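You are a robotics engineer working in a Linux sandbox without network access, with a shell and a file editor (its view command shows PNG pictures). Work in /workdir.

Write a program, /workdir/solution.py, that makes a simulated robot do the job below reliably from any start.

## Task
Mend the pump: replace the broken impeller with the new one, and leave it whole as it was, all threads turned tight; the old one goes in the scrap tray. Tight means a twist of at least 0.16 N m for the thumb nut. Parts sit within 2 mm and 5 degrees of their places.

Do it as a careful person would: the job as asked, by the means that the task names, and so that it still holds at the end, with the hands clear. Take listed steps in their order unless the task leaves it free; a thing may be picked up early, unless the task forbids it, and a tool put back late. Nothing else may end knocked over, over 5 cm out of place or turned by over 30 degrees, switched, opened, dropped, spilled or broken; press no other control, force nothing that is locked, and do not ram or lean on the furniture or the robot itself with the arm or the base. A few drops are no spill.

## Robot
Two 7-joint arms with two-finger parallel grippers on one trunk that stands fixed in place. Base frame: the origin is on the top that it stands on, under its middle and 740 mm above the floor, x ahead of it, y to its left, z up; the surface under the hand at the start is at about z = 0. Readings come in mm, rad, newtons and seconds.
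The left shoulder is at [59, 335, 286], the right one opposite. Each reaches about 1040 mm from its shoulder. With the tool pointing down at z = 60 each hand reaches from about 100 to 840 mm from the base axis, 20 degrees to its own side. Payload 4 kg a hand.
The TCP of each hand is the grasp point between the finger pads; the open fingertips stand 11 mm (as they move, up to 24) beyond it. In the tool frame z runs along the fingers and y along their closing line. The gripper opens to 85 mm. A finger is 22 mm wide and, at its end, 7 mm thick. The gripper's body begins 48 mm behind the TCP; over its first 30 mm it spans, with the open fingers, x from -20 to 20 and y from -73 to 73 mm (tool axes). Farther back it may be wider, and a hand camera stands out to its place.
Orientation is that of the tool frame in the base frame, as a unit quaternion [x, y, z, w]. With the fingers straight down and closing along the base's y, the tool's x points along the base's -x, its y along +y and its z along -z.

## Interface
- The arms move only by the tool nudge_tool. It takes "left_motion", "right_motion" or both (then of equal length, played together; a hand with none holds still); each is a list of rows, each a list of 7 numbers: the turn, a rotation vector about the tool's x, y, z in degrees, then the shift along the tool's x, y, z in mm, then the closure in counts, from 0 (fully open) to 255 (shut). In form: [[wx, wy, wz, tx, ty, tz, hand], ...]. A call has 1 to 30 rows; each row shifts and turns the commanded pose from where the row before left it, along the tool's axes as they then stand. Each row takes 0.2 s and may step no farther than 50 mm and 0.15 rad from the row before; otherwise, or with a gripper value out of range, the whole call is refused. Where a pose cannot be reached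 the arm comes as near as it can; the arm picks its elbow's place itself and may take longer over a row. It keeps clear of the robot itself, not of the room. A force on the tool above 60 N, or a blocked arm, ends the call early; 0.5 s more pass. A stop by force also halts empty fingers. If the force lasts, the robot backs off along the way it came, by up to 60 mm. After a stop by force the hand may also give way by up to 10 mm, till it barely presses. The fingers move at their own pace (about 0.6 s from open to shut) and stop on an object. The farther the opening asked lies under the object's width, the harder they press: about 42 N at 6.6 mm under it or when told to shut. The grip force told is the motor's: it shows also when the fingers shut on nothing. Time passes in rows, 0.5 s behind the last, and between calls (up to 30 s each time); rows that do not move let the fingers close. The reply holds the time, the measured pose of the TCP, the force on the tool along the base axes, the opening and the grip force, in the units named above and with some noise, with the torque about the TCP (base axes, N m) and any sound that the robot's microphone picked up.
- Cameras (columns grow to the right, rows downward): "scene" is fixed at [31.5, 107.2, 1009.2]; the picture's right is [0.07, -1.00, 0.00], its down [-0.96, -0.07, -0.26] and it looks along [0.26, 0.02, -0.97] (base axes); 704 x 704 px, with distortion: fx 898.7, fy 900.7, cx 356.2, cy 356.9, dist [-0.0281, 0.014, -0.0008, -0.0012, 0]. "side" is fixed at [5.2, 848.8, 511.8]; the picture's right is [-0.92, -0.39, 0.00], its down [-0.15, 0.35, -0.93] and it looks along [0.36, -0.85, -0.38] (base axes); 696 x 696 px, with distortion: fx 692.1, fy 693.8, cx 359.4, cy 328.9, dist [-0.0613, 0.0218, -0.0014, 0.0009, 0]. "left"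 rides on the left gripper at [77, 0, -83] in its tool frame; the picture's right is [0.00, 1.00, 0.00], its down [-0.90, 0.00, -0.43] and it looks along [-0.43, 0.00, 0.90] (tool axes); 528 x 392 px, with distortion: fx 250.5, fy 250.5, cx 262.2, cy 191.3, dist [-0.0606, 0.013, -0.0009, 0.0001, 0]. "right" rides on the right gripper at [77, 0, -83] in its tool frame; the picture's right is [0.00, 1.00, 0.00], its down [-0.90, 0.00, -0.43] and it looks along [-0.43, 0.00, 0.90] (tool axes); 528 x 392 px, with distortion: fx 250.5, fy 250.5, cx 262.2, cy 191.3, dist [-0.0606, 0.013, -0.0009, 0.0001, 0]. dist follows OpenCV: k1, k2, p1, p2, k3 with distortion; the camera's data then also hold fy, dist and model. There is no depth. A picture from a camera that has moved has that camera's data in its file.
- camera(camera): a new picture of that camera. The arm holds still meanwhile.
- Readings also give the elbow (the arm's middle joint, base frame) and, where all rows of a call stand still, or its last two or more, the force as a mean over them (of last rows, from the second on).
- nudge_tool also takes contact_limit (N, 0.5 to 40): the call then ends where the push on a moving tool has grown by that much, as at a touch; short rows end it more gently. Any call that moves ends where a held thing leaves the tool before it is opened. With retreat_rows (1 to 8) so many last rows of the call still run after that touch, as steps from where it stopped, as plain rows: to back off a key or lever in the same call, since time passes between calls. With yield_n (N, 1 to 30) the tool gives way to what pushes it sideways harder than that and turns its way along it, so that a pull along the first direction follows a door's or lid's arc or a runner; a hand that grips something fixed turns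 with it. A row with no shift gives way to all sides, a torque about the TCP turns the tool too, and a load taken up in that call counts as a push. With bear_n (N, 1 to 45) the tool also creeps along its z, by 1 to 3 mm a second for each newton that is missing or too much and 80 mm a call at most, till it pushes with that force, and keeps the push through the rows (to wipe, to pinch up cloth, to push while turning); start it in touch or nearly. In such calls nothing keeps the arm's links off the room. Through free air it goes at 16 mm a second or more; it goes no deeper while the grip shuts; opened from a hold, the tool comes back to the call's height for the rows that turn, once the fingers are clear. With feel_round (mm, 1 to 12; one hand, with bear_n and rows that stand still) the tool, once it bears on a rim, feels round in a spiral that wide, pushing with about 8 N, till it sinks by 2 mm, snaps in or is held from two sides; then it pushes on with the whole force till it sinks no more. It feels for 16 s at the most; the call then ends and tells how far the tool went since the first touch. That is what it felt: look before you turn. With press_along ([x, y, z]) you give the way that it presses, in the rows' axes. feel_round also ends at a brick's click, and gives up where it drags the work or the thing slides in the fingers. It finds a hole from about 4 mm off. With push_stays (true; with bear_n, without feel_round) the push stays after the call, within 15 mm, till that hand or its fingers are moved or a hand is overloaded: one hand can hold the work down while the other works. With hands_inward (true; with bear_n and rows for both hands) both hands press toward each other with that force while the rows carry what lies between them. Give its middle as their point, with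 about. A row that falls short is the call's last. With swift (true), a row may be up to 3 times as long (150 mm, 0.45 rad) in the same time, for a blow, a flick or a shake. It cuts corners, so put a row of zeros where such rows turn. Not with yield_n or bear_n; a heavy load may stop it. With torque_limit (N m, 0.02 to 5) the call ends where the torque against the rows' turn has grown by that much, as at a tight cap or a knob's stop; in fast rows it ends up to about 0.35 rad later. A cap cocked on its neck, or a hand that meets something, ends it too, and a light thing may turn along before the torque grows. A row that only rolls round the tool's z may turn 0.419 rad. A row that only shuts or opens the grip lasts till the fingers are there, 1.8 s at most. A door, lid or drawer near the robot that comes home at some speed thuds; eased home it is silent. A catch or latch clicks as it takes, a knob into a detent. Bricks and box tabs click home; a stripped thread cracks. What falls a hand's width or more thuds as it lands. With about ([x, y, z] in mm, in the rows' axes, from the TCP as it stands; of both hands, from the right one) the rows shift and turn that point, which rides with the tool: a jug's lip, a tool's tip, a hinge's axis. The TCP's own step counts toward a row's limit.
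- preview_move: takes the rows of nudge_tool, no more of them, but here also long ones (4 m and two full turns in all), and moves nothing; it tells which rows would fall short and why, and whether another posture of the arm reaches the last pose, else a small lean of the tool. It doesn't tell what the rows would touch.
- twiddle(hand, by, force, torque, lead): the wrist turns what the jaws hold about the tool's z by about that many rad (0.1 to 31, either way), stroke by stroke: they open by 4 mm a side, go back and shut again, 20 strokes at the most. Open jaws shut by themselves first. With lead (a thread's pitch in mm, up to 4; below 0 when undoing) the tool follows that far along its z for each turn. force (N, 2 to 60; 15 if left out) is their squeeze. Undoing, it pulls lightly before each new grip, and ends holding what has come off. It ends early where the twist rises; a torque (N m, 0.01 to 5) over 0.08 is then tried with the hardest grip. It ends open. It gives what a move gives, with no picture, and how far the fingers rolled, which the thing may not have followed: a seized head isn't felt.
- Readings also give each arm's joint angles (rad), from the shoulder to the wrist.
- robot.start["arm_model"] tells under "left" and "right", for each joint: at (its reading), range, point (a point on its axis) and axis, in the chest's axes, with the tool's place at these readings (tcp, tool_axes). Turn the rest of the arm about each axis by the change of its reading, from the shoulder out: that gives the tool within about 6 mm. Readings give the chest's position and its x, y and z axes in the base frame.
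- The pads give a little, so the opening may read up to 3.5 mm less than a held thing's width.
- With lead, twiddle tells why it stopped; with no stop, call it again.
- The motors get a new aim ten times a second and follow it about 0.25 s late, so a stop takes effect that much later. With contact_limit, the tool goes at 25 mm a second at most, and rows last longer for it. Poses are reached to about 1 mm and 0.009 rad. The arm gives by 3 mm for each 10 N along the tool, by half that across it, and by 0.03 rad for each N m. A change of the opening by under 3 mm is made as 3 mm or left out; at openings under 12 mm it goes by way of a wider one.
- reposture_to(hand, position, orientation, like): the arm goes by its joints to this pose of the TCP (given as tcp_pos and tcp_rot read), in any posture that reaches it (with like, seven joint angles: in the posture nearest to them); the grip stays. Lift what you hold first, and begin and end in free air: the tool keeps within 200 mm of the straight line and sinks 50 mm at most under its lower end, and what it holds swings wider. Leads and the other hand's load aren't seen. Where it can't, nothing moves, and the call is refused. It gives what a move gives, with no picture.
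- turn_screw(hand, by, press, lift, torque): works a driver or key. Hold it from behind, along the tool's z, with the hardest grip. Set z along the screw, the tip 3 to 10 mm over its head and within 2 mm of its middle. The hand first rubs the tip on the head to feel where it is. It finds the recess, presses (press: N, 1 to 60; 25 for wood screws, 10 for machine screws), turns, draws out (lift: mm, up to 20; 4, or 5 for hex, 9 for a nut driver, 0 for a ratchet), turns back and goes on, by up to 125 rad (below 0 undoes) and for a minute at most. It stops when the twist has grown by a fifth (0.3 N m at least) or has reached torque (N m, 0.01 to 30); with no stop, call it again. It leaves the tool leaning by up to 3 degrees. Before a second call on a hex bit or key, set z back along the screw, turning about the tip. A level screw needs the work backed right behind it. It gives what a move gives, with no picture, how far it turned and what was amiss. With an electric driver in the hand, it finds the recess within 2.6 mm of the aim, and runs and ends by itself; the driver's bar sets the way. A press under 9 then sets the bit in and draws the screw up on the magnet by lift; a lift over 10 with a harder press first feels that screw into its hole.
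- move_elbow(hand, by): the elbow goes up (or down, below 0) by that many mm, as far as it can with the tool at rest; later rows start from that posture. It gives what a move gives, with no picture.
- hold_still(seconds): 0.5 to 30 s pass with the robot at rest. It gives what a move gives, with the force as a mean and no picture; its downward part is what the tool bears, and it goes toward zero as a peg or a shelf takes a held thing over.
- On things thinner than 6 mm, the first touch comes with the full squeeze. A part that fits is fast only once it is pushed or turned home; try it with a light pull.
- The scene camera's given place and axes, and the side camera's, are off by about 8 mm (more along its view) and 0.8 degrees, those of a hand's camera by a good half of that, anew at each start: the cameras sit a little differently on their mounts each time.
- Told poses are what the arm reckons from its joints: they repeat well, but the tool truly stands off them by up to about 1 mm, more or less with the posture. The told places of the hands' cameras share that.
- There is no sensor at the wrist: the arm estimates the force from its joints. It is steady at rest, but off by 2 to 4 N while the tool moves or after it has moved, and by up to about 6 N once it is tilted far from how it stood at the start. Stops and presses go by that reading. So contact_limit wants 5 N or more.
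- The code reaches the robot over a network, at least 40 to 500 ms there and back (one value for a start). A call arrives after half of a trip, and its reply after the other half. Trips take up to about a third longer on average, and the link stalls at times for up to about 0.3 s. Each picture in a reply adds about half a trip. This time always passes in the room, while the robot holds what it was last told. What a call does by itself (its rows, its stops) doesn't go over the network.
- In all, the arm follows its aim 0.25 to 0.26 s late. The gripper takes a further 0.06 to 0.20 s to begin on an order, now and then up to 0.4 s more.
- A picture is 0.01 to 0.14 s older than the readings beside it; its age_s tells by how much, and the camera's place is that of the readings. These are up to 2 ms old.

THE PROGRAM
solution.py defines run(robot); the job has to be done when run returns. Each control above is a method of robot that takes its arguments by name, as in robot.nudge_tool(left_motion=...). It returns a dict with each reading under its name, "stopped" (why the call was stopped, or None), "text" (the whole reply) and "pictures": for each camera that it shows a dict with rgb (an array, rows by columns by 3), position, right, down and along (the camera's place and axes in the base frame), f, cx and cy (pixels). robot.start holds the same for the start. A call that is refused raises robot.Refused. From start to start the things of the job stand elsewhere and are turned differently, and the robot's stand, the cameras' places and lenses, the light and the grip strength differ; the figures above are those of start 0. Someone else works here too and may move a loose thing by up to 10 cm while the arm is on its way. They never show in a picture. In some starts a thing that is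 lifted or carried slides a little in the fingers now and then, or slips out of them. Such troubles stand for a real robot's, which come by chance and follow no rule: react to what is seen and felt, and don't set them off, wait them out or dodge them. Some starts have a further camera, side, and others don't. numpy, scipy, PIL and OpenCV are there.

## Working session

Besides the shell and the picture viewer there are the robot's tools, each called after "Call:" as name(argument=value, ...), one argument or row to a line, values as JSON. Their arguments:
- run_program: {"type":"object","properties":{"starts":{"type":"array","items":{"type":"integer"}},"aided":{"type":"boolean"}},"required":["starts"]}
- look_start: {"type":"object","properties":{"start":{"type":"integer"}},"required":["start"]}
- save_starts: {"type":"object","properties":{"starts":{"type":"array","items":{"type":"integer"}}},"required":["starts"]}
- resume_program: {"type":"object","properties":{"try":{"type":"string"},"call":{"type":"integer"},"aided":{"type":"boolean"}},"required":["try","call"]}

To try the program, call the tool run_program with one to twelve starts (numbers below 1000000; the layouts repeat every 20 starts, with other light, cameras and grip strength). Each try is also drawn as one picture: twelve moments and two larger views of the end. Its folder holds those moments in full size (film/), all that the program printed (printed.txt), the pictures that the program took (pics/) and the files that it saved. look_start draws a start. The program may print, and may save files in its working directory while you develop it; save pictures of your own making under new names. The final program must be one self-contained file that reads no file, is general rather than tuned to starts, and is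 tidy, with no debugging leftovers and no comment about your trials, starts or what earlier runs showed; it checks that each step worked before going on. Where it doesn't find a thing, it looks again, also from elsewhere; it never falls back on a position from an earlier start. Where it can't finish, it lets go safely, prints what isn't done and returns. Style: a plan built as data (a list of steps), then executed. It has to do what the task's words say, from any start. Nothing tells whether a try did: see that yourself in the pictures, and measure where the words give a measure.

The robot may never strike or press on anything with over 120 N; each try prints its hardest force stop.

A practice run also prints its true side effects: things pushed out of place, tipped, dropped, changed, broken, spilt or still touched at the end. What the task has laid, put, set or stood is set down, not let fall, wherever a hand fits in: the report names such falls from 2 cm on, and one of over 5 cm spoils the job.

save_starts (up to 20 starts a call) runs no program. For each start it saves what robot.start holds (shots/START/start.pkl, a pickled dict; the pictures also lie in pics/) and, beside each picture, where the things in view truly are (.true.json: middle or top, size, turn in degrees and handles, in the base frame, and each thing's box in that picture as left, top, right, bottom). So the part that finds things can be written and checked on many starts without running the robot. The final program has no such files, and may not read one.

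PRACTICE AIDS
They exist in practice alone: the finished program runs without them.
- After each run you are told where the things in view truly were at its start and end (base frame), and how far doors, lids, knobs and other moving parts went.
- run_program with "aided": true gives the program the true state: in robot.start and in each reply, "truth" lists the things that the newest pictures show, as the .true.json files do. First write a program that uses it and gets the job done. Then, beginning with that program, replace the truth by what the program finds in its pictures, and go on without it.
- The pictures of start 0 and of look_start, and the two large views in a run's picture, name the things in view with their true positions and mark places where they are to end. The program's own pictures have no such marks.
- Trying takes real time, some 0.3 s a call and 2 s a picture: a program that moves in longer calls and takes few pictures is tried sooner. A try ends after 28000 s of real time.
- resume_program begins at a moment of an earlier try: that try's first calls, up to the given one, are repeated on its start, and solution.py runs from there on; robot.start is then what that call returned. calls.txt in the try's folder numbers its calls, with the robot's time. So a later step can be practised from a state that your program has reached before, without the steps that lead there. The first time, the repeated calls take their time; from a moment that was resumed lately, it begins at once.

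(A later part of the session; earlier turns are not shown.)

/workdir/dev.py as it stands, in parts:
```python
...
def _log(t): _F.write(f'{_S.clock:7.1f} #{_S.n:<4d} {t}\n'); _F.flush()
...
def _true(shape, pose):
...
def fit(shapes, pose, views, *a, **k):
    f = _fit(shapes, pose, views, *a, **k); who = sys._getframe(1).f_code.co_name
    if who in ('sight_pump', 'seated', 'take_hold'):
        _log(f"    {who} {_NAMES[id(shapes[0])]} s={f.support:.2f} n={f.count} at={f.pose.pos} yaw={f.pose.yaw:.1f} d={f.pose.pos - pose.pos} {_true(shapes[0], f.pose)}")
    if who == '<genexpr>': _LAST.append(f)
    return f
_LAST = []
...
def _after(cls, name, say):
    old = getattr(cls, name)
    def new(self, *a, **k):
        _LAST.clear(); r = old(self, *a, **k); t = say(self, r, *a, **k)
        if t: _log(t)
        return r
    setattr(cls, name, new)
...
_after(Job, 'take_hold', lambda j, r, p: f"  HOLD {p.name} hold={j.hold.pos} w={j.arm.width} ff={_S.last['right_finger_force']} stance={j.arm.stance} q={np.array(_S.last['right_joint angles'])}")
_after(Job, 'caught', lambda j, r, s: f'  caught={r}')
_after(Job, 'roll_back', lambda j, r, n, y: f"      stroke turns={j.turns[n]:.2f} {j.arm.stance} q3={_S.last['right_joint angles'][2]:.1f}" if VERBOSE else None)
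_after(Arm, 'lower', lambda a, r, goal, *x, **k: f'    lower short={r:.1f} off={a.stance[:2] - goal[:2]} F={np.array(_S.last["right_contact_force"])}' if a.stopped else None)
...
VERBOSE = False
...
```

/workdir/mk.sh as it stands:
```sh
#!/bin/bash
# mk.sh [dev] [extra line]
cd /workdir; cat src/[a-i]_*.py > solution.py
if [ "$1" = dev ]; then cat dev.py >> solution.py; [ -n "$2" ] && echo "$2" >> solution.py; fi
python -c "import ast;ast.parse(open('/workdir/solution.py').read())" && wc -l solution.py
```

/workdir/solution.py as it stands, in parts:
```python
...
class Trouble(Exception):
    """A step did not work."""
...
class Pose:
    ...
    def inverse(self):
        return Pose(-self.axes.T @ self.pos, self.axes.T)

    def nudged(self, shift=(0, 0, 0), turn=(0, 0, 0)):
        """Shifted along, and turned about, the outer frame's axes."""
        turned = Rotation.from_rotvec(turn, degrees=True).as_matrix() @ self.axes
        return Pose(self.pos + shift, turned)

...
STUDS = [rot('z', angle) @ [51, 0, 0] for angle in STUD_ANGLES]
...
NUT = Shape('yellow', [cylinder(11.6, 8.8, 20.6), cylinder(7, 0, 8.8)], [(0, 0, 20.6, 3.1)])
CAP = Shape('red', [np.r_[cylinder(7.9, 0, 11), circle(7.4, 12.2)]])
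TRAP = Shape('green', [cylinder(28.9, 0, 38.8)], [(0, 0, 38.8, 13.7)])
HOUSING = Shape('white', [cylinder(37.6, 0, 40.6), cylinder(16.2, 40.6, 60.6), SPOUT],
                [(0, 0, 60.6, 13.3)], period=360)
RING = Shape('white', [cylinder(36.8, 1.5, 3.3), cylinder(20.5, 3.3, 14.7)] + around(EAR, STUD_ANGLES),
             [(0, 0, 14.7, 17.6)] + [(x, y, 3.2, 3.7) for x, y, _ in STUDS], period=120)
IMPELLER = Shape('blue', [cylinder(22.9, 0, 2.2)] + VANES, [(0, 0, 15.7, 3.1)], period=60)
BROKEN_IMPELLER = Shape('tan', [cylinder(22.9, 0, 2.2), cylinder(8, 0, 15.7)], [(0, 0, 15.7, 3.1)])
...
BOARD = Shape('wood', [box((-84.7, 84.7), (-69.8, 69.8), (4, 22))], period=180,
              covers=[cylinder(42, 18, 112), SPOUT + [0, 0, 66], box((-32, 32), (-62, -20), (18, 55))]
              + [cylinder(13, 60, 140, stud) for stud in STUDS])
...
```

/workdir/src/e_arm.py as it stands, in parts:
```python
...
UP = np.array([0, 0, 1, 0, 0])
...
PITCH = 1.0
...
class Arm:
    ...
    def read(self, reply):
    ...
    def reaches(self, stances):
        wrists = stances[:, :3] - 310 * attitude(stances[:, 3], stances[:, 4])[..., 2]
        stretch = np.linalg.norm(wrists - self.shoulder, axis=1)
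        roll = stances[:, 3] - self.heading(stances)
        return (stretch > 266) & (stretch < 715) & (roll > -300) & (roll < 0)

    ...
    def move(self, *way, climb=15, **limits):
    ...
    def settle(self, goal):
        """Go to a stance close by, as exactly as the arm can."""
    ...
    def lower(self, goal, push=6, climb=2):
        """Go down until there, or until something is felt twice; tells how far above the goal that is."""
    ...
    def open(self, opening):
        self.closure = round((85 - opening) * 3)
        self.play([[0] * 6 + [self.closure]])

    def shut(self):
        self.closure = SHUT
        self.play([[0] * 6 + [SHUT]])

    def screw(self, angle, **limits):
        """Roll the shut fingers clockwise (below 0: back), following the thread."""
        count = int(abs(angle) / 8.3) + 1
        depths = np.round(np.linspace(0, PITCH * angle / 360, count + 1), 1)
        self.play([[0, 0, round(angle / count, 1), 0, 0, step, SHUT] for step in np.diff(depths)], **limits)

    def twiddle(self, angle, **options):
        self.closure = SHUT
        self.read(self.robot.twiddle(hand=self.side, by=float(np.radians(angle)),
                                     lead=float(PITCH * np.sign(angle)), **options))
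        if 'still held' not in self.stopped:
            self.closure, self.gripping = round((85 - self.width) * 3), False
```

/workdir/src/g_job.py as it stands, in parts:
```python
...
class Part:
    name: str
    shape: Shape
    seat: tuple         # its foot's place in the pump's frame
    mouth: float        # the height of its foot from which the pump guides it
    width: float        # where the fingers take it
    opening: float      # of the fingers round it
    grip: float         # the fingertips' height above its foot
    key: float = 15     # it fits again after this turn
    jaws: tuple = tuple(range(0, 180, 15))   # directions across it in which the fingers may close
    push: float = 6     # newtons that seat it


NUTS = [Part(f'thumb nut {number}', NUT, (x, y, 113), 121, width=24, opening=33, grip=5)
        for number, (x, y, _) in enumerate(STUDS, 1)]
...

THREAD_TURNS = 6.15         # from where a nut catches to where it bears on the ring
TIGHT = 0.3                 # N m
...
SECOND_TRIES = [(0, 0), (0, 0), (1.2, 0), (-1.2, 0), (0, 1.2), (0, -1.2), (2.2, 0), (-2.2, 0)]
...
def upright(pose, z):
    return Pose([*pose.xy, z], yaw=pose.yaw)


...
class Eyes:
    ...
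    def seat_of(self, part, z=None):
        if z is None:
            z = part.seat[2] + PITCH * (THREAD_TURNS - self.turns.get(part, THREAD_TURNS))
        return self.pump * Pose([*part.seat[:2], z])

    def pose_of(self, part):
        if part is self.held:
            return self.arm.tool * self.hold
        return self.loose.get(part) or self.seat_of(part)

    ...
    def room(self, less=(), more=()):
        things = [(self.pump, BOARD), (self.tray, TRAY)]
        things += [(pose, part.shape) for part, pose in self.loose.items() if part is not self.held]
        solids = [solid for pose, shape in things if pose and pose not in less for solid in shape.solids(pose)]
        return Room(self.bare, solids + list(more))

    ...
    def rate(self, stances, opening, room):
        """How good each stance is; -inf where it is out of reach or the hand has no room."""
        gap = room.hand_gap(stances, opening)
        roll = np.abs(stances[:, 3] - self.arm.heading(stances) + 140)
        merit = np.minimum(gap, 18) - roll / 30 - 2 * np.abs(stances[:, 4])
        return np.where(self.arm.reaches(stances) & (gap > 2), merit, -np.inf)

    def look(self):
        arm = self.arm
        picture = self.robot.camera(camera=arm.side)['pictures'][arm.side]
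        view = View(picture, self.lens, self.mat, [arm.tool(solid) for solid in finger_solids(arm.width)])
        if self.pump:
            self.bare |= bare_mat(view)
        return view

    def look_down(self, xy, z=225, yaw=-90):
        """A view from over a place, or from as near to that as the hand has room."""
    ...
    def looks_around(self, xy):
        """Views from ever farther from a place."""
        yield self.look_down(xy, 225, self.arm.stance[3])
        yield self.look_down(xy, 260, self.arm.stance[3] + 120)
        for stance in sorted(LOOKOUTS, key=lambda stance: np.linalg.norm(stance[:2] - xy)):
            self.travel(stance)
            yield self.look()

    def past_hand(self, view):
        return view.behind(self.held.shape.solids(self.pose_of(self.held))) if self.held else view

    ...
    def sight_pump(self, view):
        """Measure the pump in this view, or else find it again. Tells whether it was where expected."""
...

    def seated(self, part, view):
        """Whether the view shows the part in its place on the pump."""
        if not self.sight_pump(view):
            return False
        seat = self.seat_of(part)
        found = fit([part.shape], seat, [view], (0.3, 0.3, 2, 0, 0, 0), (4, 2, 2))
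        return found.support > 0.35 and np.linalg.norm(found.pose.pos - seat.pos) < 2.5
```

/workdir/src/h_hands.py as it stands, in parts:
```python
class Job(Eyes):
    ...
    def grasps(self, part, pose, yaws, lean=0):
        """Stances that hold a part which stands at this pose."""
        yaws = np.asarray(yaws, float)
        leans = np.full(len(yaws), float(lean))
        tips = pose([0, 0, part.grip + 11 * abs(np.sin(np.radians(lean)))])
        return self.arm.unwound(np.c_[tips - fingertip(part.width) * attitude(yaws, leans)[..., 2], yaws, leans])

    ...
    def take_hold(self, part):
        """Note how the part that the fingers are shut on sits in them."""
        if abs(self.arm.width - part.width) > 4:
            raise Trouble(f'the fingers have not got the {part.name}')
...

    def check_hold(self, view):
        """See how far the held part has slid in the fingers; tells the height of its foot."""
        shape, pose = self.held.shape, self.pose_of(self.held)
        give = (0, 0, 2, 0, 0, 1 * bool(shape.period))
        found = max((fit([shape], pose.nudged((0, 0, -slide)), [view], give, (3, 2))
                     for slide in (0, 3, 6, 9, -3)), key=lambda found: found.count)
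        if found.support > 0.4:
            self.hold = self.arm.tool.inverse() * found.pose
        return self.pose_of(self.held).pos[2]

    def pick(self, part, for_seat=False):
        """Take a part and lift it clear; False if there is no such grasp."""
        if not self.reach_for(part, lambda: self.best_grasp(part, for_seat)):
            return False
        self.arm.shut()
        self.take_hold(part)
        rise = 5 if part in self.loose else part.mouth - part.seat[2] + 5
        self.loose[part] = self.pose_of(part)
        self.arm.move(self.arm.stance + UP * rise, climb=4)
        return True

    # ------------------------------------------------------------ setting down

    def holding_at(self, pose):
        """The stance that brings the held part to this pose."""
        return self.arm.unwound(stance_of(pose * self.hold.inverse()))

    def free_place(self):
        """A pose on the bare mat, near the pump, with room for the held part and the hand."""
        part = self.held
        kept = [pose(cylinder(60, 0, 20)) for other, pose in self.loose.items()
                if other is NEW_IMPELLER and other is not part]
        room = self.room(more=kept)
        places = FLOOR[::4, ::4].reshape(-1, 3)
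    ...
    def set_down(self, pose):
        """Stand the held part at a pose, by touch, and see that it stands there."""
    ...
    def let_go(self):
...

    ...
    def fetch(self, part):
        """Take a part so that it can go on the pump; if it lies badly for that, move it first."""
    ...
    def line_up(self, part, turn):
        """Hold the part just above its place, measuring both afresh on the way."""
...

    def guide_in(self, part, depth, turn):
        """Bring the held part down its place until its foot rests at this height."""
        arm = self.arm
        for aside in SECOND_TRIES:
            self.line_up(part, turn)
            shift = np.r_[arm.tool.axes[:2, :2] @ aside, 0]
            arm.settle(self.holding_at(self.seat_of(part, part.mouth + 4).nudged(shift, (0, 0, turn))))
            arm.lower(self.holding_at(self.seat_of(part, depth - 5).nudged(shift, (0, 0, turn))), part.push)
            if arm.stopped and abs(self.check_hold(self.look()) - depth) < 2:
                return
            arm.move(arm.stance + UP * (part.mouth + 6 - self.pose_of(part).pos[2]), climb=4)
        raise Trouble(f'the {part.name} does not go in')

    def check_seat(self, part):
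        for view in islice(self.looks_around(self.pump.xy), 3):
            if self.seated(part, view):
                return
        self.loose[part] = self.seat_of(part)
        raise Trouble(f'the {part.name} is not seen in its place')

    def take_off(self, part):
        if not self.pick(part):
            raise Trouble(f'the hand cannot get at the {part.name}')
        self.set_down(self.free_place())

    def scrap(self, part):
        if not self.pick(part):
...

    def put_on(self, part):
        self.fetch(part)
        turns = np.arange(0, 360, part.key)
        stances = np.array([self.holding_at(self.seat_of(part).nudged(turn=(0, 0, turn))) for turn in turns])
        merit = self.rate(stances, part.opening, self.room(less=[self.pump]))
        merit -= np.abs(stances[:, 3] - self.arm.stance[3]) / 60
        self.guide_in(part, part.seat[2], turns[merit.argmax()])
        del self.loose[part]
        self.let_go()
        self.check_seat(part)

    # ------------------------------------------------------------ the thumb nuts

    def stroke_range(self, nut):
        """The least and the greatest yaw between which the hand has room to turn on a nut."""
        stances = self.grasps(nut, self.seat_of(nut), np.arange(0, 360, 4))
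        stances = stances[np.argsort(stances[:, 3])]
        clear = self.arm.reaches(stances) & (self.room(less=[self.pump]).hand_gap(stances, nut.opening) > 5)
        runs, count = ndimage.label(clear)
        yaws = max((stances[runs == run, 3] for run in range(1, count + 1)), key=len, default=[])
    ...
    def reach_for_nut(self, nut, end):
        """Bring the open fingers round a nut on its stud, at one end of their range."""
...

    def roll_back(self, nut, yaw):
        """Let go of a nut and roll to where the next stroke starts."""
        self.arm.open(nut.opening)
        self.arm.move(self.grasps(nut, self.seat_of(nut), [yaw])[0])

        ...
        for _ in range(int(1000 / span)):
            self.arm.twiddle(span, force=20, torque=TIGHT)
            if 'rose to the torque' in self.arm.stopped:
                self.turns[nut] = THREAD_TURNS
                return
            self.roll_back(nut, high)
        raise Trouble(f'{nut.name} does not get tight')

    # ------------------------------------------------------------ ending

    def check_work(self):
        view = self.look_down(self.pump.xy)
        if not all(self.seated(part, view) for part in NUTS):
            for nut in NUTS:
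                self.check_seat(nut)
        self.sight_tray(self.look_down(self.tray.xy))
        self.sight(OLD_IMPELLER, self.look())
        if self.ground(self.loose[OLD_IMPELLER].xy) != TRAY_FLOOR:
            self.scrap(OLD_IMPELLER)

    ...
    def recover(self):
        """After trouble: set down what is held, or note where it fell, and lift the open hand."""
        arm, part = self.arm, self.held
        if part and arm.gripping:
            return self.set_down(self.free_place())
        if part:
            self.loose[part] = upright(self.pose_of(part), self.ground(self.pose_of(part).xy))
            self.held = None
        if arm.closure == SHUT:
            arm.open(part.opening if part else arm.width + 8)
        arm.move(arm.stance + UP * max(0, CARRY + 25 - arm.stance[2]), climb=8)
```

```bash
cd /workdir; python - <<'E'
import re
def sub(path, old, new, count=1):
    s=open(path).read(); assert old in s, (path, old[:60]); open(path,'w').write(s.replace(old,new,count))
g='src/g_job.py'; h='src/h_hands.py'; e='src/e_arm.py'
sub(g,"""    push: float = 6     # newtons that seat it
""","""    push: float = 6     # newtons that seat it
    slack: float = 2.2  # it has gone in if it comes this near to its seat
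""")
s=open(g).read()
a=s.index("NUTS = [Part("); b=s.index("THREAD_TURNS =")
s=s[:a]+'''NUTS = [Part(f'thumb nut {number}', NUT, (x, y, 113), 121, width=24, opening=33, grip=5, slack=1.2)
        for number, (x, y, _) in enumerate(STUDS, 1)]
CLAMP_RING = Part('clamp ring', RING, (0, 0, 109), 127, width=41, opening=52, grip=4.8, key=360)
PUMP_HOUSING = Part('housing', HOUSING, (0, 0, 66), 105, width=33, opening=44, grip=45, key=360)
COIN_TRAP = Part('coin trap', TRAP, (0, 0, 66), 100, width=58, opening=68, grip=22, key=360, jaws=(30, 90, 150))
LOCK_CAP = Part('lock cap', CAP, (0, 0, 87), 96, width=16, opening=27, grip=2, push=18)
OLD_IMPELLER = Part('broken impeller', BROKEN_IMPELLER, (0, 0, 71), 96, width=46, opening=52, grip=6.5, jaws=(120,))
NEW_IMPELLER = Part('new impeller', IMPELLER, (0, 0, 71), 96, width=46, opening=52, grip=3, key=60,
                    jaws=(0, 60, 120), slack=9)

'''+s[b:]
a=s.index("    def seated(self")
s=s[:a]+'''    def pump_lifted(self, part, view):
        """Whether the pump has come up with a part that is being drawn off it."""
        fits = [fit([BOARD], self.pump.nudged((0, 0, rise)), [self.past_hand(view)], (3, 3, 5, 2, 2, 2), (8, 4, 2))
                for rise in (0, 8, 16)]
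        return max(fits, key=lambda found: found.count).pose([*part.seat[:2], 0])[2] > 5

    def above_seat(self, part, view, heights=(0,)):
        """How far above its seat the view shows a part on the pump; None if it is not seen there."""
        if not self.sight_pump(view):
            return None
        seat = self.seat_of(part, part.seat[2])
        found = max((fit([part.shape], seat.nudged((0, 0, height)), [view], (0.3, 0.3, 2, 0, 0, 0), (4, 2, 2))
                     for height in heights), key=lambda found: found.count)
        there = found.support > 0.35 and np.linalg.norm(found.pose.xy - seat.xy) < 2
        return found.pose.pos[2] - part.seat[2] if there else None
'''
open(g,'w').write(s)
sub(e,"(roll > -300) & (roll < 0)","(roll > -300) & (roll < -8)")
s=open(e).read()
a=s.index("    def twiddle(self")
s=s[:a]+'''    def tighten(self, angle, torque):
        """Turn clockwise by this angle at most, and let go. Tells whether the torque was reached."""
        self.read(self.robot.twiddle(hand=self.side, by=float(np.radians(angle)), lead=PITCH, force=20, torque=torque))
        self.closure, self.gripping = round((85 - self.width) * 3), False
        return 'rose to the torque' in self.stopped


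'''
open(e,'w').write(s)

sub(h,'''        if found.support > 0.4:
            self.hold = self.arm.tool.inverse() * found.pose
        return''','''        if found.support > 0.4 and abs(found.pose.pos[2] - pose.pos[2]) > 2.3:
            self.hold = self.arm.tool.inverse() * found.pose
        return''')
sub(h,'''        self.take_hold(part)
        rise = 5 if part in self.loose else part.mouth - part.seat[2] + 5
        self.loose[part] = self.pose_of(part)
        self.arm.move(self.arm.stance + UP * rise, climb=4)
        return True
''','''        self.take_hold(part)
        self.lift()
        return True

    def lift(self):
        """Raise the held part clear of the pump or the ground; if it sticks on the pump, leave it there."""
        arm, part = self.arm, self.held
        pose, start = self.pose_of(part), arm.stance
        self.loose[part] = pose
        if np.linalg.norm(pose.xy - self.seat_of(part).xy) > 10:
            return arm.move(start + UP * 5, climb=4)
        arm.move(start + UP * max(0, part.mouth + 12 - pose.pos[2]), climb=4)
        if self.pump_lifted(part, self.look()):
            arm.lower(start - UP * 3, push=12)
            del self.loose[part]
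            self.let_go()
            raise Trouble(f'the {part.name} sticks on the pump')
''')
s=open(h).read()
a=s.index("    def guide_in(self"); b=s.index("    def take_off(self")
s=s[:a]+'''    def guide_in(self, part, depth, turn):
        """Bring the held part down its place until its foot rests at this height."""
        arm = self.arm
        for aside in SECOND_TRIES:
            self.line_up(part, turn)
            shift = np.r_[arm.tool.axes[:2, :2] @ aside, 0]
            above, below = (self.holding_at(self.seat_of(part, z).nudged(shift, (0, 0, turn)))
                            for z in (part.mouth + 4, depth - 2 - part.push / 2))
            arm.settle(above)
            arm.lower(below, part.push)
            if -2.5 < self.check_hold(self.look()) - depth < part.slack:
                del self.loose[part]
                return
            self.lift()
        raise Trouble(f'the {part.name} does not go in')

    def check_seat(self, part, heights=(0,)):
        """See that a part is in its place; with heights, tells how far above its seat it is."""
        for view in islice(self.looks_around(self.pump.xy), 3):
            height = self.above_seat(part, view, heights)
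            if height is not None and -2.5 < height < max(heights) + 2.5:
                return height
        self.loose[part] = self.seat_of(part)
        raise Trouble(f'the {part.name} is not seen in its place')

'''+s[b:]
a=s.index("    def put_on(self"); b=s.index("    # ------------------------------------------------------------ the thumb nuts")
s=s[:a]+'''    def put_on(self, part):
        if part in self.loose:
            self.fetch(part)
            turns = np.arange(0, 360, part.key)
            stances = np.array([self.holding_at(self.seat_of(part).nudged(turn=(0, 0, turn))) for turn in turns])
            merit = self.rate(stances, part.opening, self.room(less=[self.pump]))
            merit -= np.abs(stances[:, 3] - self.arm.stance[3]) / 60
            self.guide_in(part, part.seat[2], turns[merit.argmax()])
            self.let_go()
        self.check_seat(part)

'''+s[b:]
a=s.index("    def roll_back(self"); b=s.index("    # ------------------------------------------------------------ ending")
s=s[:a]+'''    def roll_back(self, nut, yaw, look):
        """Let go of a nut and roll to where the next stroke starts, following the pump if it has crept."""
        self.arm.open(nut.opening)
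        if look:
            found = fit([BOARD], self.pump, [self.look()], (2, 2, 0.4, 0, 0, 1.5), (6, 3, 2, 2))
            if found.support > 0.7 and found.count > 80:
                self.pump = upright(found.pose, 0)
        self.arm.move(self.grasps(nut, self.seat_of(nut), [yaw])[0])

    def run_nut(self, nut, turns, start, span):
        """Turn a nut stroke by stroke until it is so many turns on its stud, or tight. Ends holding it."""
        arm = self.arm
        angle = 360 * (turns - self.turns[nut])
        strokes = int(abs(angle) / span) + 1
        for stroke in range(strokes):
            if stroke:
                self.roll_back(nut, start, look=(stroke - 1) % int(450 / span) == 0)
            arm.shut()
            if abs(arm.width - nut.width) > 4:
                raise Trouble(f'the fingers have not got {nut.name}')
            before = arm.stance[3]
            arm.screw(angle / strokes, press=1.2 if angle > 0 and self.turns[nut] < 1 else 0,
                      torque_limit=0.4 if angle > 0 else 0.7)
            self.turns[nut] += (before - arm.stance[3]) / 360
            if arm.stopped and angle < 0:
                raise Trouble(f'{nut.name} does not turn')
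            if arm.stopped:
                return

    def unscrew(self, nut):
        if nut in self.loose:
            return self.take_off(nut)
        low, high = self.reach_for_nut(nut, end=0)
        self.run_nut(nut, min(-0.4, self.turns[nut] - 1), low, high - low)
        self.turns[nut] = 0
        self.take_hold(nut)
        self.lift()
        self.set_down(self.free_place())

    def screw_on(self, nut):
        if nut in self.loose:
            self.turns[nut] = 0
            self.fetch(nut)
            low, high = self.stroke_range(nut)
            self.guide_in(nut, self.seat_of(nut).pos[2], high - self.holding_at(self.seat_of(nut))[3])
            self.held = None
        else:
            low, high = self.reach_for_nut(nut, end=1)
        self.run_nut(nut, THREAD_TURNS - 0.3, high, high - low)
        self.arm.open(nut.opening)
        height = self.check_seat(nut, heights=(0, 3, 6))
        if height > 3:
            self.turns[nut] = max(0, THREAD_TURNS - height / PITCH)
            raise Trouble(f'{nut.name} has not run down')

    def tighten(self, nut):
        low, high = self.reach_for_nut(nut, end=1)
        span = min(high - low, 85)
        for _ in range(int(1300 / span)):
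            if self.arm.tighten(span, TIGHT):
                self.turns[nut] = THREAD_TURNS
                return
            self.roll_back(nut, high, look=True)
        raise Trouble(f'{nut.name} does not get tight')

'''+s[b:]
open(h,'w').write(s)
sub(h,'''        view = self.look_down(self.pump.xy)
        if not all(self.seated(part, view) for part in NUTS):
            for nut in NUTS:
                self.check_seat(nut)
''','''        for part in (CLAMP_RING, *NUTS):
            self.check_seat(part)
''')
sub(h,'''        if part and arm.gripping:
            return''','''        if part and arm.gripping:
            self.lift()
            return''')
sub(e,'''    def screw(self, angle, **limits):
        """Roll the shut fingers clockwise (below 0: back), following the thread."""
        count = int(abs(angle) / 8.3) + 1
        depths = np.round(np.linspace(0, PITCH * angle / 360, count + 1), 1)
''','''    def screw(self, angle, press, **limits):
        """Roll the shut fingers clockwise (below 0: back), following the thread and press mm deeper."""
        count = int(abs(angle) / 8.3) + 1
        depths = np.round(np.r_[0, press + np.linspace(0, PITCH * angle / 360, count + 1)[1:]], 1)
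''')
sub(g,"z = part.seat[2] + PITCH * (THREAD_TURNS - self.turns.get(part, THREAD_TURNS))","z = part.seat[2] + PITCH * (THREAD_TURNS - max(0, self.turns.get(part, THREAD_TURNS)))")
d='dev.py'
sub(d,"_after(Job, 'caught', lambda j, r, s: f'  caught={r}')\n","""_after(Eyes, 'pump_lifted', lambda j, r, p, v: f"    lifted={r}")
_after(Eyes, 'above_seat', lambda j, r, p, v, h=0: f"    above_seat {p.name} {r and round(r, 1)} s={max(_LAST, key=lambda f: f.count).support if _LAST else 0:.2f} {_true(p.shape, j.seat_of(p))}")
_after(Arm, 'screw', lambda a, r, ang, **k: f"      screw {ang:.0f} {a.stance} F={np.array(_S.last['right_contact_force'])} T={_S.last['right_torque'][2]} q={np.array(_S.last['right_joint angles'])}" if VERBOSE else None)
_after(Arm, 'tighten', lambda a, r, *x: f"      tighten {x} {r} {a.stance}")
""")
sub(d,"""lambda j, r, n, y: f"      stroke turns={j.turns[n]:.2f} {j.arm.stance} q3={_S.last['right_joint angles'][2]:.1f}" if VERBOSE else None)""","""lambda j, r, n, y, look: f"      stroke turns={j.turns[n]:.2f} {j.arm.stance} {_true(BOARD, j.pump) if look else ''} {[t['centre'] for t in _S.truth if 'prize' in t['name']] if look else ''}" if VERBOSE or look else None)""")
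sub(d,"if who in ('sight_pump', 'seated', 'take_hold'):","if who in ('sight_pump', 'take_hold', 'roll_back'):")
sub(d,"    if who == '<genexpr>': _LAST.append(f)","    if who == '<genexpr>': _LAST.append(f)\n    if who in ('<listcomp>', 'pump_lifted') and shapes[0] is BOARD and len(a) > 1 and a[1] == (8, 4, 2): _log(f'      lift fit s={f.support:.2f} n={f.count} z={f.pose.pos[2]:.1f} up={f.pose.axes[:2, 2] * 57}')")
E
./mk.sh dev "VERBOSE=True"; python -c "
import solution"; python -m pyflakes solution.py 2>/dev/null | head
```

```text
1385 solution.py
```

Call:
run_program(
  starts=[0,3,7,11],
  aided=true,
)

```text
start 0: the program ran to its end; ended at 1718 s after 805 calls; force stops 0; side effects: none; picture: runs/019_start0/film.png
truly, at the start (base frame, mm): pump motor middle [275.0, 33.0, 61.0], turned -75.0 degrees; new impeller middle [408.0, -134.0, 8.0], turned -175.0 degrees; coin trap middle [275.0, 33.0, 86.0], turned -75.0 degrees; pump housing middle [279.0, 17.0, 97.0], turned -75.0 degrees; clamp ring middle [272.0, 44.0, 116.0], turned -75.0 degrees; lock cap middle [275.0, 33.0, 94.0], turned -75.0 degrees; thumb nut middle [324.0, 20.0, 123.0], turned -75.0 degrees; thumb nut middle [262.0, 83.0, 123.0], turned -75.0 degrees; thumb nut middle [239.0, -3.0, 123.0], turned -75.0 degrees; broken impeller middle [275.0, 33.0, 79.0], turned -75.0 degrees; scrap tray top [285.0, 196.0, 4.0], turned -89.0 degrees; pump leaflet middle [589.0, 240.0, 133.0], turned -90.0 degrees; crown middle [415.0, 290.0, 9.0], turned -90.0 degrees; small tier middle [310.0, 295.0, 12.0], turned -90.0 degrees; scrap tray middle [285.0, 196.0, 11.0], turned -89.0 degrees; large tier middle [400.0, 410.0, 13.0], turned -90.0 degrees
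truly, at the end (base frame, mm): pump motor middle [253.0, 34.0, 61.0], turned -76.0 degrees; new impeller middle [252.0, 34.0, 79.0], turned 163.0 degrees; coin trap middle [252.0, 34.0, 86.0], turned -76.0 degrees; pump housing middle [256.0, 18.0, 96.0], turned -77.0 degrees; clamp ring middle [249.0, 45.0, 116.0], turned -76.0 degrees; lock cap middle [253.0, 34.0, 94.0], turned -62.0 degrees; thumb nut middle [302.0, 20.0, 123.0], turned 80.0 degrees; thumb nut middle [240.0, 84.0, 123.0], turned 88.0 degrees; thumb nut middle [216.0, -1.0, 123.0], turned 96.0 degrees; broken impeller middle [286.0, 194.0, 12.0], turned -106.0 degrees; scrap tray top [286.0, 196.0, 4.0], turned -89.0 degrees; scrap tray middle [286.0, 196.0, 11.0], turned -89.0 degrees; medium tier middle [253.0, 420.0, 13.0], turned -90.0 degrees; wheel disc middle [290.0, -295.0, 16.0], turned 14.0 degrees; fountain base middle [338.0, 590.0, 40.0], turned -90.0 degrees; large tier middle [400.0, 410.0, 13.0], turned -90.0 degrees
The pump is mended.
robot 1718 s, real 1249 s, cpu 23, calls 805, pictures 174

start 3: the program ran to its end; ended at 1837 s after 875 calls; force stops 0; side effects: none; picture: runs/019_start3/film.png
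truly, at the start (base frame, mm): pump motor middle [274.0, -107.0, 61.0], turned -84.0 degrees; new impeller middle [424.0, -211.0, 8.0], turned 3.0 degrees; pump housing middle [276.0, -123.0, 97.0], turned -84.0 degrees; clamp ring middle [273.0, -95.0, 116.0], turned -84.0 degrees; lock cap middle [274.0, -107.0, 94.0], turned -84.0 degrees; thumb nut middle [321.0, -128.0, 123.0], turned -84.0 degrees; thumb nut middle [269.0, -56.0, 123.0], turned -84.0 degrees; thumb nut middle [233.0, -136.0, 123.0], turned -84.0 degrees; broken impeller middle [274.0, -107.0, 79.0], turned -84.0 degrees; scrap tray top [227.0, 66.0, 4.0], turned -83.0 degrees; pump leaflet middle [589.0, 140.0, 133.0], turned -90.0 degrees; pointer post middle [450.0, -530.0, 30.0], turned 0.0 degrees; wheel stand middle [531.0, -410.0, 50.0], turned 0.0 degrees; pointer middle [325.0, -530.0, 5.0], turned 6.0 degrees; pointer nut middle [580.0, -530.0, 10.0], turned 0.0 degrees; wheel disc middle [290.0, -395.0, 16.0], turned 14.0 degrees
truly, at the end (base frame, mm): pump motor middle [276.0, -106.0, 61.0], turned -85.0 degrees; new impeller middle [276.0, -106.0, 79.0], turned -25.0 degrees; pump housing middle [277.0, -123.0, 96.0], turned -85.0 degrees; clamp ring middle [274.0, -95.0, 116.0], turned -85.0 degrees; lock cap middle [276.0, -106.0, 94.0], turned -85.0 degrees; thumb nut middle [322.0, -128.0, 123.0], turned 75.0 degrees; thumb nut middle [271.0, -55.0, 123.0], turned 96.0 degrees; thumb nut middle [234.0, -135.0, 123.0], turned 84.0 degrees; broken impeller middle [226.0, 65.0, 12.0], turned -105.0 degrees; scrap tray top [227.0, 66.0, 4.0], turned -83.0 degrees; scrap tray middle [227.0, 66.0, 11.0], turned -83.0 degrees; small tier middle [310.0, 195.0, 12.0], turned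 -90.0 degrees; fountain base middle [338.0, 490.0, 40.0], turned -90.0 degrees; auger middle [230.0, 640.0, 79.0], turned -70.0 degrees; switch knob middle [220.0, 215.0, 9.0], turned -20.0 degrees; crown middle [415.0, 190.0, 9.0], turned -90.0 degrees
854 Could not put on the new impeller: the hand cannot get at the new impeller
The pump is mended.
robot 1837 s, real 1319 s, cpu 26, calls 875, pictures 189

start 7: the program ran to its end; ended at 1873 s after 849 calls; force stops 0; side effects: none; picture: runs/019_start7/film.png
truly, at the start (base frame, mm): pump motor middle [187.0, -55.0, 61.0], turned -85.0 degrees; new impeller middle [264.0, -204.0, 8.0], turned 101.0 degrees; pump housing middle [189.0, -72.0, 97.0], turned -85.0 degrees; clamp ring middle [186.0, -44.0, 116.0], turned -85.0 degrees; lock cap middle [187.0, -55.0, 94.0], turned -85.0 degrees; thumb nut middle [234.0, -77.0, 123.0], turned -85.0 degrees; thumb nut middle [183.0, -5.0, 123.0], turned -85.0 degrees; thumb nut middle [146.0, -85.0, 123.0], turned -85.0 degrees; broken impeller middle [187.0, -55.0, 79.0], turned -85.0 degrees; scrap tray top [345.0, 28.0, 4.0], turned -90.0 degrees; pump leaflet middle [589.0, 140.0, 133.0], turned -90.0 degrees; crown middle [415.0, 190.0, 9.0], turned -90.0 degrees; scrap tray middle [345.0, 28.0, 11.0], turned -90.0 degrees; small tier middle [310.0, 195.0, 12.0], turned -90.0 degrees; wheel disc middle [290.0, -395.0, 16.0], turned 14.0 degrees; large tier middle [400.0, 310.0, 13.0], turned -90.0 degrees
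truly, at the end (base frame, mm): pump motor middle [179.0, -55.0, 61.0], turned -86.0 degrees; new impeller middle [179.0, -56.0, 79.0], turned 94.0 degrees; pump housing middle [181.0, -72.0, 96.0], turned -85.0 degrees; clamp ring middle [178.0, -44.0, 116.0], turned -86.0 degrees; lock cap middle [179.0, -55.0, 94.0], turned -101.0 degrees; thumb nut middle [225.0, -77.0, 123.0], turned 64.0 degrees; thumb nut middle [175.0, -4.0, 123.0], turned 147.0 degrees; thumb nut middle [137.0, -84.0, 123.0], turned 78.0 degrees; broken impeller middle [345.0, 29.0, 12.0], turned -120.0 degrees; scrap tray top [345.0, 29.0, 4.0], turned -90.0 degrees; scrap tray middle [345.0, 29.0, 11.0], turned -90.0 degrees; small tier middle [310.0, 195.0, 12.0], turned -90.0 degrees; fountain base middle [337.0, 490.0, 40.0], turned -90.0 degrees; auger middle [230.0, 640.0, 79.0], turned -70.0 degrees; switch knob middle [220.0, 215.0, 9.0], turned -20.0 degrees; crown middle [415.0, 190.0, 9.0], turned -90.0 degrees
The pump is mended.
robot 1873 s, real 1371 s, cpu 25, calls 849, pictures 186

start 11: the program ran to its end; ended at 2102 s after 1051 calls; force stops 0; side effects: none; picture: runs/019_start11/film.png
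truly, at the start (base frame, mm): pump motor middle [367.0, -189.0, 61.0], turned -90.0 degrees; new impeller middle [116.0, -210.0, 8.0], turned -139.0 degrees; coin trap middle [367.0, -189.0, 86.0], turned -90.0 degrees; pump housing middle [367.0, -206.0, 97.0], turned -90.0 degrees; clamp ring middle [367.0, -178.0, 116.0], turned -90.0 degrees; lock cap middle [367.0, -189.0, 94.0], turned -90.0 degrees; thumb nut middle [411.0, -215.0, 123.0], turned -90.0 degrees; thumb nut middle [367.0, -138.0, 123.0], turned -90.0 degrees; thumb nut middle [323.0, -215.0, 123.0], turned -90.0 degrees; broken impeller middle [367.0, -189.0, 79.0], turned -90.0 degrees; scrap tray top [146.0, -77.0, 4.0], turned -138.0 degrees; pump leaflet middle [589.0, 90.0, 133.0], turned -90.0 degrees; wheel disc middle [290.0, -445.0, 16.0], turned 14.0 degrees; pointer post middle [450.0, -580.0, 30.0], turned 0.0 degrees; wheel stand middle [531.0, -460.0, 50.0], turned 0.0 degrees; pointer middle [325.0, -580.0, 5.0], turned 6.0 degrees
truly, at the end (base frame, mm): pump motor middle [376.0, -191.0, 61.0], turned -87.0 degrees; new impeller middle [376.0, -191.0, 79.0], turned -147.0 degrees; coin trap middle [376.0, -191.0, 86.0], turned -86.0 degrees; pump housing middle [377.0, -207.0, 97.0], turned -86.0 degrees; clamp ring middle [375.0, -179.0, 117.0], turned -86.0 degrees; lock cap middle [376.0, -191.0, 94.0], turned -87.0 degrees; thumb nut middle [422.0, -214.0, 124.0], turned 178.0 degrees; thumb nut middle [373.0, -140.0, 124.0], turned -171.0 degrees; thumb nut middle [334.0, -219.0, 124.0], turned 157.0 degrees; broken impeller middle [144.0, -77.0, 12.0], turned -150.0 degrees; scrap tray top [146.0, -77.0, 4.0], turned -138.0 degrees; prize wheel leaflet middle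 [674.0, -229.0, 133.0], turned -2.0 degrees; scrap tray middle [146.0, -77.0, 11.0], turned -138.0 degrees; wheel disc middle [290.0, -445.0, 16.0], turned 14.0 degrees; wheel stand middle [531.0, -460.0, 50.0], turned 0.0 degrees; auger middle [230.0, 590.0, 79.0], turned -70.0 degrees
2096 Could not tighten thumb nut 1: the hand has no room to turn thumb nut 1
2098 Could not tighten thumb nut 1: the hand has no room to turn thumb nut 1
2099 Could not tighten thumb nut 1: the hand has no room to turn thumb nut 1
2100 Could not tighten thumb nut 1: the hand has no room to turn thumb nut 1
Not done: tighten thumb nut 1; tighten thumb nut 2; tighten thumb nut 3; try that thumb nut 1 is still tight; try that thumb nut 2 is still tight; try that thumb nut 3 is still tight; look the work over; take the hand away
robot 2102 s, real 1484 s, cpu 23, calls 1051, pictures 161
```

```bash
cd /workdir; sed -n '/== screw on thumb nut 3/,/== screw on thumb nut 2/p' runs/019_start0/trace.txt | cut -c1-190;  sed -n '/== tighten thumb nut 1/,$p' runs/019_start0/trace.txt | grep -v "sight_pump\|settle" | cut -c1-210
```

```text
  975.5 #504  == screw on thumb nut 3
  981.5 #508      sight thumb nut s=0.73 n=49 at=[130.3  80.    0. ] d=[ 0.1 -0.1  0. ] err=[-0.7  0. ] dyaw=163 z=0 tilt=0
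  985.1 #511      sight thumb nut s=0.98 n=93 at=[130.4  80.3   0. ] d=[0.1 0.3 0. ] err=[-0.6  0.3] dyaw=163 z=0 tilt=0
  991.4 #516      take_hold thumb nut s=0.96 n=69 at=[130.3  80.4   0. ] yaw=-89.9 d=[-0.1  0.1  0. ] err=[-0.7  0.4] dyaw=163 z=0 tilt=0
  991.4 #516    HOLD thumb nut 3 hold=[-0.1  0.1 28.3] w=24.2 ff=41.7 stance=[130.2  80.4  28.3 -15.1   0.1] q=[ 1.   0.8 -0.6  1.9  0.7  0.6  0.8]
  996.5 #519      check_hold z=151.7 hold=[-0.1  0.1 28.3] s=0.97 err=[-0.3 -0.4] dyaw=163 z=152 tilt=0
  996.5 #519      sight_pump pump motor s=0.99 n=168 at=[264.7  33.3   0. ] yaw=-74.9 d=[ 0.5 -0.1  0. ] err=[-0.3  0.3] dyaw=0 z=0 tilt=0
  998.4 #521      check_hold z=130.7 hold=[-0.1  0.1 28.3] s=0.95 err=[-0.5  0.2] dyaw=163 z=131 tilt=0
  998.4 #521      sight_pump pump motor s=0.98 n=180 at=[264.6  33.7   0. ] yaw=-74.9 d=[-0.   0.4  0. ] err=[-0.4  0.7] dyaw=0 z=0 tilt=0
 1003.0 #524      lower short=5.0 off=[-0.2 -0.4] F=[ 0.9 -1.9  0.4]
 1003.0 #525      check_hold z=119.1 hold=[-0.1  0.1 28.3] s=0.96 err=[-0.7  0.2] dyaw=163 z=119 tilt=0
 1009.6 #527        screw 191 [ 229.5   -2.8  146.6 -183.8   -0.2] F=[ 3.3 -0.1  2.9] T=-0.04 q=[ 1.   0.4 -0.1  2.   0.   0.8 -1.2]
 1011.1 #529      roll_back pump motor s=1.00 n=195 at=[264.6  33.4   0.1] yaw=-74.9 d=[-0.  -0.3  0.1] err=[-0.4  0.4] dyaw=0 z=0 tilt=0
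 1016.8 #530        stroke turns=0.53 [226.8  -2.5 146.1   8.4  -0.1] err=[-0.4  0.4] dyaw=0 z=0 tilt=0 []
 1023.4 #532        screw 191 [ 229.5   -2.8  145.6 -184.2   -0.2] F=[ 4.7 -2.   0. ] T=0.02 q=[ 1.   0.4 -0.1  2.   0.   0.8 -1.2]
 1030.5 #534        stroke turns=1.07 [226.7  -2.  144.7   8.5  -0.1]  
 1037.1 #536        screw 191 [ 228.6   -3.6  145.3 -184.1    0.1] F=[ 4.5 -2.1 -0.1] T=0.08 q=[ 1.   0.4 -0.1  2.   0.   0.8 -1.2]
 1038.5 #538      roll_back pump motor s=0.99 n=199 at=[262.9  31.6   0.1] yaw=-76.1 d=[-1.7 -1.8  0.1] err=[-0.1 -0.4] dyaw=-0 z=0 tilt=0
 1044.5 #539        stroke turns=1.60 [224.1  -2.5 145.6   8.7  -0.1] err=[-0.1 -0.4] dyaw=-0 z=0 tilt=0 []
 1051.0 #541        screw 191 [ 225.2   -3.9  145.2 -183.6   -0.1] F=[ 4. -4.  1.] T=0.1 q=[ 1.   0.4 -0.1  2.   0.   0.8 -1.2]
 1058.0 #543        stroke turns=2.14 [225.4  -2.2 146.2   8.4   0. ]  
 1064.7 #545        screw 191 [ 222.5   -4.1  144.4 -183.8    0.6] F=[-2.2 -5.9 -1.9] T=0.07 q=[ 1.   0.4 -0.1  2.   0.   0.8 -1.2]
 1066.4 #547      roll_back pump motor s=0.95 n=178 at=[261.2  30.1   0.1] yaw=-77.5 d=[-1.7 -1.5  0.1] err=[-0.8  0.1] dyaw=1 z=0 tilt=0
 1072.2 #548        stroke turns=2.67 [226.1  -2.4 145.2   8.    0.5] err=[-0.8  0.1] dyaw=1 z=0 tilt=0 []
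 1078.9 #550        screw 191 [ 223.1   -3.6  144.6 -183.7   -0.1] F=[-2.8 -3.8  0.9] T=0.21 q=[ 1.   0.4 -0.1  2.   0.   0.8 -1.2]
 1085.9 #552        stroke turns=3.20 [227.1  -3.6 144.9   7.8   0.2]  
 1092.4 #554        screw 191 [ 223.    -4.9  144.1 -184.1    0.2] F=[-7.2 -4.1  1.7] T=0.12 q=[ 1.   0.4 -0.1  2.   0.   0.8 -1.2]
 1093.9 #556      roll_back pump motor s=1.00 n=184 at=[262.6  30.    0.1] yaw=-76.9 d=[ 1.3 -0.1  0.1] err=[-0.4 -0. ] dyaw=0 z=0 tilt=0
 1099.8 #557        stroke turns=3.73 [229.5  -2.8 144.3   8.    0.7] err=[-0.4 -0. ] dyaw=0 z=0 tilt=0 []
 1106.6 #559        screw 191 [ 225.9   -4.4  143.6 -183.8   -0.2] F=[-4.4 -3.3  2.6] T=0.21 q=[ 1.   0.4 -0.1  2.   0.   0.8 -1.2]
 1113.6 #561        stroke turns=4.27 [227.9  -3.8 142.9   7.9   0.5]  
 1120.3 #563        screw 191 [ 229.7   -4.7  142.7 -184.2   -0.4] F=[ 3.6 -3.9 -0.3] T=0.18 q=[ 1.   0.4 -0.1  2.   0.   0.8 -1.2]
 1121.3 #565      roll_back pump motor s=1.00 n=193 at=[265.3  30.6   0.1] yaw=-75.9 d=[2.7 0.7 0.1] err=[-0.7 -0.4] dyaw=0 z=0 tilt=0
 1127.3 #566        stroke turns=4.80 [228.9  -4.9 143.1   8.   -0.4] err=[-0.7 -0.4] dyaw=0 z=0 tilt=0 []
 1133.9 #568        screw 191 [ 230.3   -5.1  142.4 -184.2    0.1] F=[ 4.5 -0.4 -0.2] T=0.05 q=[ 1.   0.4 -0.1  2.   0.   0.8 -1.2]
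 1140.7 #570        stroke turns=5.33 [229.1  -4.4 142.3   8.1   0.2]  
 1147.4 #572        screw 191 [ 229.6   -5.1  141.6 -184.5    0.1] F=[ 2.7 -4.2 -0.2] T=0.14 q=[ 1.   0.4 -0.1  2.   0.   0.8 -1.2]
 1150.8 #575      sight_pump pump motor s=0.94 n=184 at=[264.6  30.    0. ] yaw=-75.8 d=[-0.7 -0.6  0. ] err=[-1.4  0. ] dyaw=0 z=0 tilt=0
 1150.8 #575      above_seat thumb nut 3 -1.0 s=0.88 err=[-0.9 -0.5] dyaw=97 z=113 tilt=0
 1150.8 #575  == screw on thumb nut 2
 1513.1 #718  == tighten thumb nut 1
 1535.1 #726    !twiddle  None rolled=1.484 p=[301.3  20.2 142. ] w=35.1 q=[ 0.8  0.5 -0.3  1.8  0.2  0.8  0.6]
 1535.1 #726        tighten (85, 0.3) False [301.3  20.2 142.  -80.7  -0.1]
 1536.5 #728      roll_back pump motor s=0.99 n=197 at=[252.   34.3   0.1] yaw=-76.3 d=[0.2 0.4 0.1] err=[-1.   0.3] dyaw=-0 z=0 tilt=0
 1539.7 #729        stroke turns=5.87 [300.5  19.8 141.6   4.   -0.2] err=[-1.   0.3] dyaw=-0 z=0 tilt=0 []
 1552.4 #730    !twiddle  the twist at the wrist rose to the torque asked for rolled=0.314 p=[300.6  20.3 141.1] w=35.9 q=[ 0.6  0.5 -0.5  1.8  0.3  0.9  1.4]
 1552.4 #730        tighten (85, 0.3) True [300.6  20.3 141.1 -24.8  -0.3]
 1552.4 #730  == tighten thumb nut 2
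 1573.6 #741    !twiddle  None rolled=1.484 p=[240.4  84.6 142.4] w=35.1 q=[ 0.9  0.6 -0.4  1.7  0.3  0.9  0.5]
 1573.6 #741        tighten (85, 0.3) False [240.4  84.6 142.4 -73.2  -0.1]
 1575.0 #743      roll_back pump motor s=0.97 n=157 at=[251.8  34.3   0. ] yaw=-76.2 d=[-0.3  0.1  0. ] err=[-1.2  0.3] dyaw=-0 z=0 tilt=0
 1578.1 #744        stroke turns=5.87 [240.   83.5 141.8  12.3  -0. ] err=[-1.2  0.3] dyaw=-0 z=0 tilt=0 []
 1590.4 #745    !twiddle  the twist at the wrist rose to the torque asked for rolled=0.384 p=[240.1  83.8 141. ] w=34.7 q=[ 0.7  0.6 -0.7  1.7  0.5  1.   1.3]
 1590.4 #745        tighten (85, 0.3) True [240.1  83.8 141.  -13.8  -0.1]
 1590.4 #745  == tighten thumb nut 3
 1610.9 #756    !twiddle  None rolled=1.484 p=[215.8  -0.4 141.5] w=35.1 q=[ 0.7  0.4 -0.5  2.   0.3  0.8  0.5]
 1610.9 #756        tighten (85, 0.3) False [215.8  -0.4 141.5 -73.1   0.1]
 1612.3 #758      roll_back pump motor s=1.00 n=198 at=[251.8  34.4   0. ] yaw=-76.3 d=[-0.5  0.2  0. ] err=[-1.2  0.4] dyaw=-0 z=0 tilt=0
 1615.4 #759        stroke turns=5.87 [215.3  -1.  141.5  12.    0.1] err=[-1.2  0.4] dyaw=-0 z=0 tilt=0 []
 1628.0 #760    !twiddle  the twist at the wrist rose to the torque asked for rolled=0.297 p=[214.8  -0.7 141.3] w=35.9 q=[ 0.5  0.5 -0.8  2.   0.5  0.8  1.3]
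 1628.0 #760        tighten (85, 0.3) True [214.8  -0.7 141.3 -11.6   0.1]
 1628.0 #760  == try that thumb nut 1 is still tight
 1651.9 #771    !twiddle  the twist at the wrist rose to the torque asked for rolled=0.017 p=[301.3  20.  140.9] w=35.1 q=[ 0.4  0.6 -0.8  1.8  0.6  1.   1.7]
 1651.9 #771        tighten (85, 0.3) True [301.3  20.  140.9   1.6  -0. ]
 1651.9 #771  == try that thumb nut 2 is still tight
 1677.7 #782    !twiddle  the twist at the wrist rose to the torque asked for rolled=0.541 p=[238.8  83.8 142. ] w=35.1 q=[ 0.6  0.7 -0.8  1.7  0.6  1.   1.6]
 1677.7 #782        tighten (85, 0.3) True [238.8  83.8 142.   10.1   0.1]
 1677.7 #782  == try that thumb nut 3 is still tight
 1702.9 #793    !twiddle  the twist at the wrist rose to the torque asked for rolled=0.367 p=[215.6  -0.9 140.8] w=35.1 q=[ 0.6  0.5 -0.8  2.   0.5  0.8  1.3]
 1702.9 #793        tighten (85, 0.3) True [215.6  -0.9 140.8 -13.9   0.1]
 1702.9 #793  == look the work over
 1705.2 #795      above_seat clamp ring -1.0 s=0.36 err=[0.1 0.3] dyaw=-0 z=109 tilt=0
 1706.9 #797      above_seat thumb nut 1 0.1 s=0.92 err=[-1.1 -0.2] dyaw=-156 z=113 tilt=0
 1708.6 #799      above_seat thumb nut 2 0.1 s=0.97 err=[-0.4 -0.1] dyaw=-164 z=113 tilt=0
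 1710.2 #801      above_seat thumb nut 3 -0.1 s=0.93 err=[-1. -0.] dyaw=-172 z=113 tilt=0
 1713.7 #803      sight_tray scrap tray s=1.00 n=147 at=[284.8 196.3   0. ] d=[-0.1 -0.1  0. ] err=[-1.2  0.3] dyaw=-0 z=0 tilt=0
 1713.7 #804      sight broken impeller s=0.99 n=76 at=[284.8 194.3   4. ] d=[ 0.  -0.3  0. ] err=[-1.2  0.3] dyaw=1 z=4 tilt=0
 1713.7 #804  == take the hand away
```

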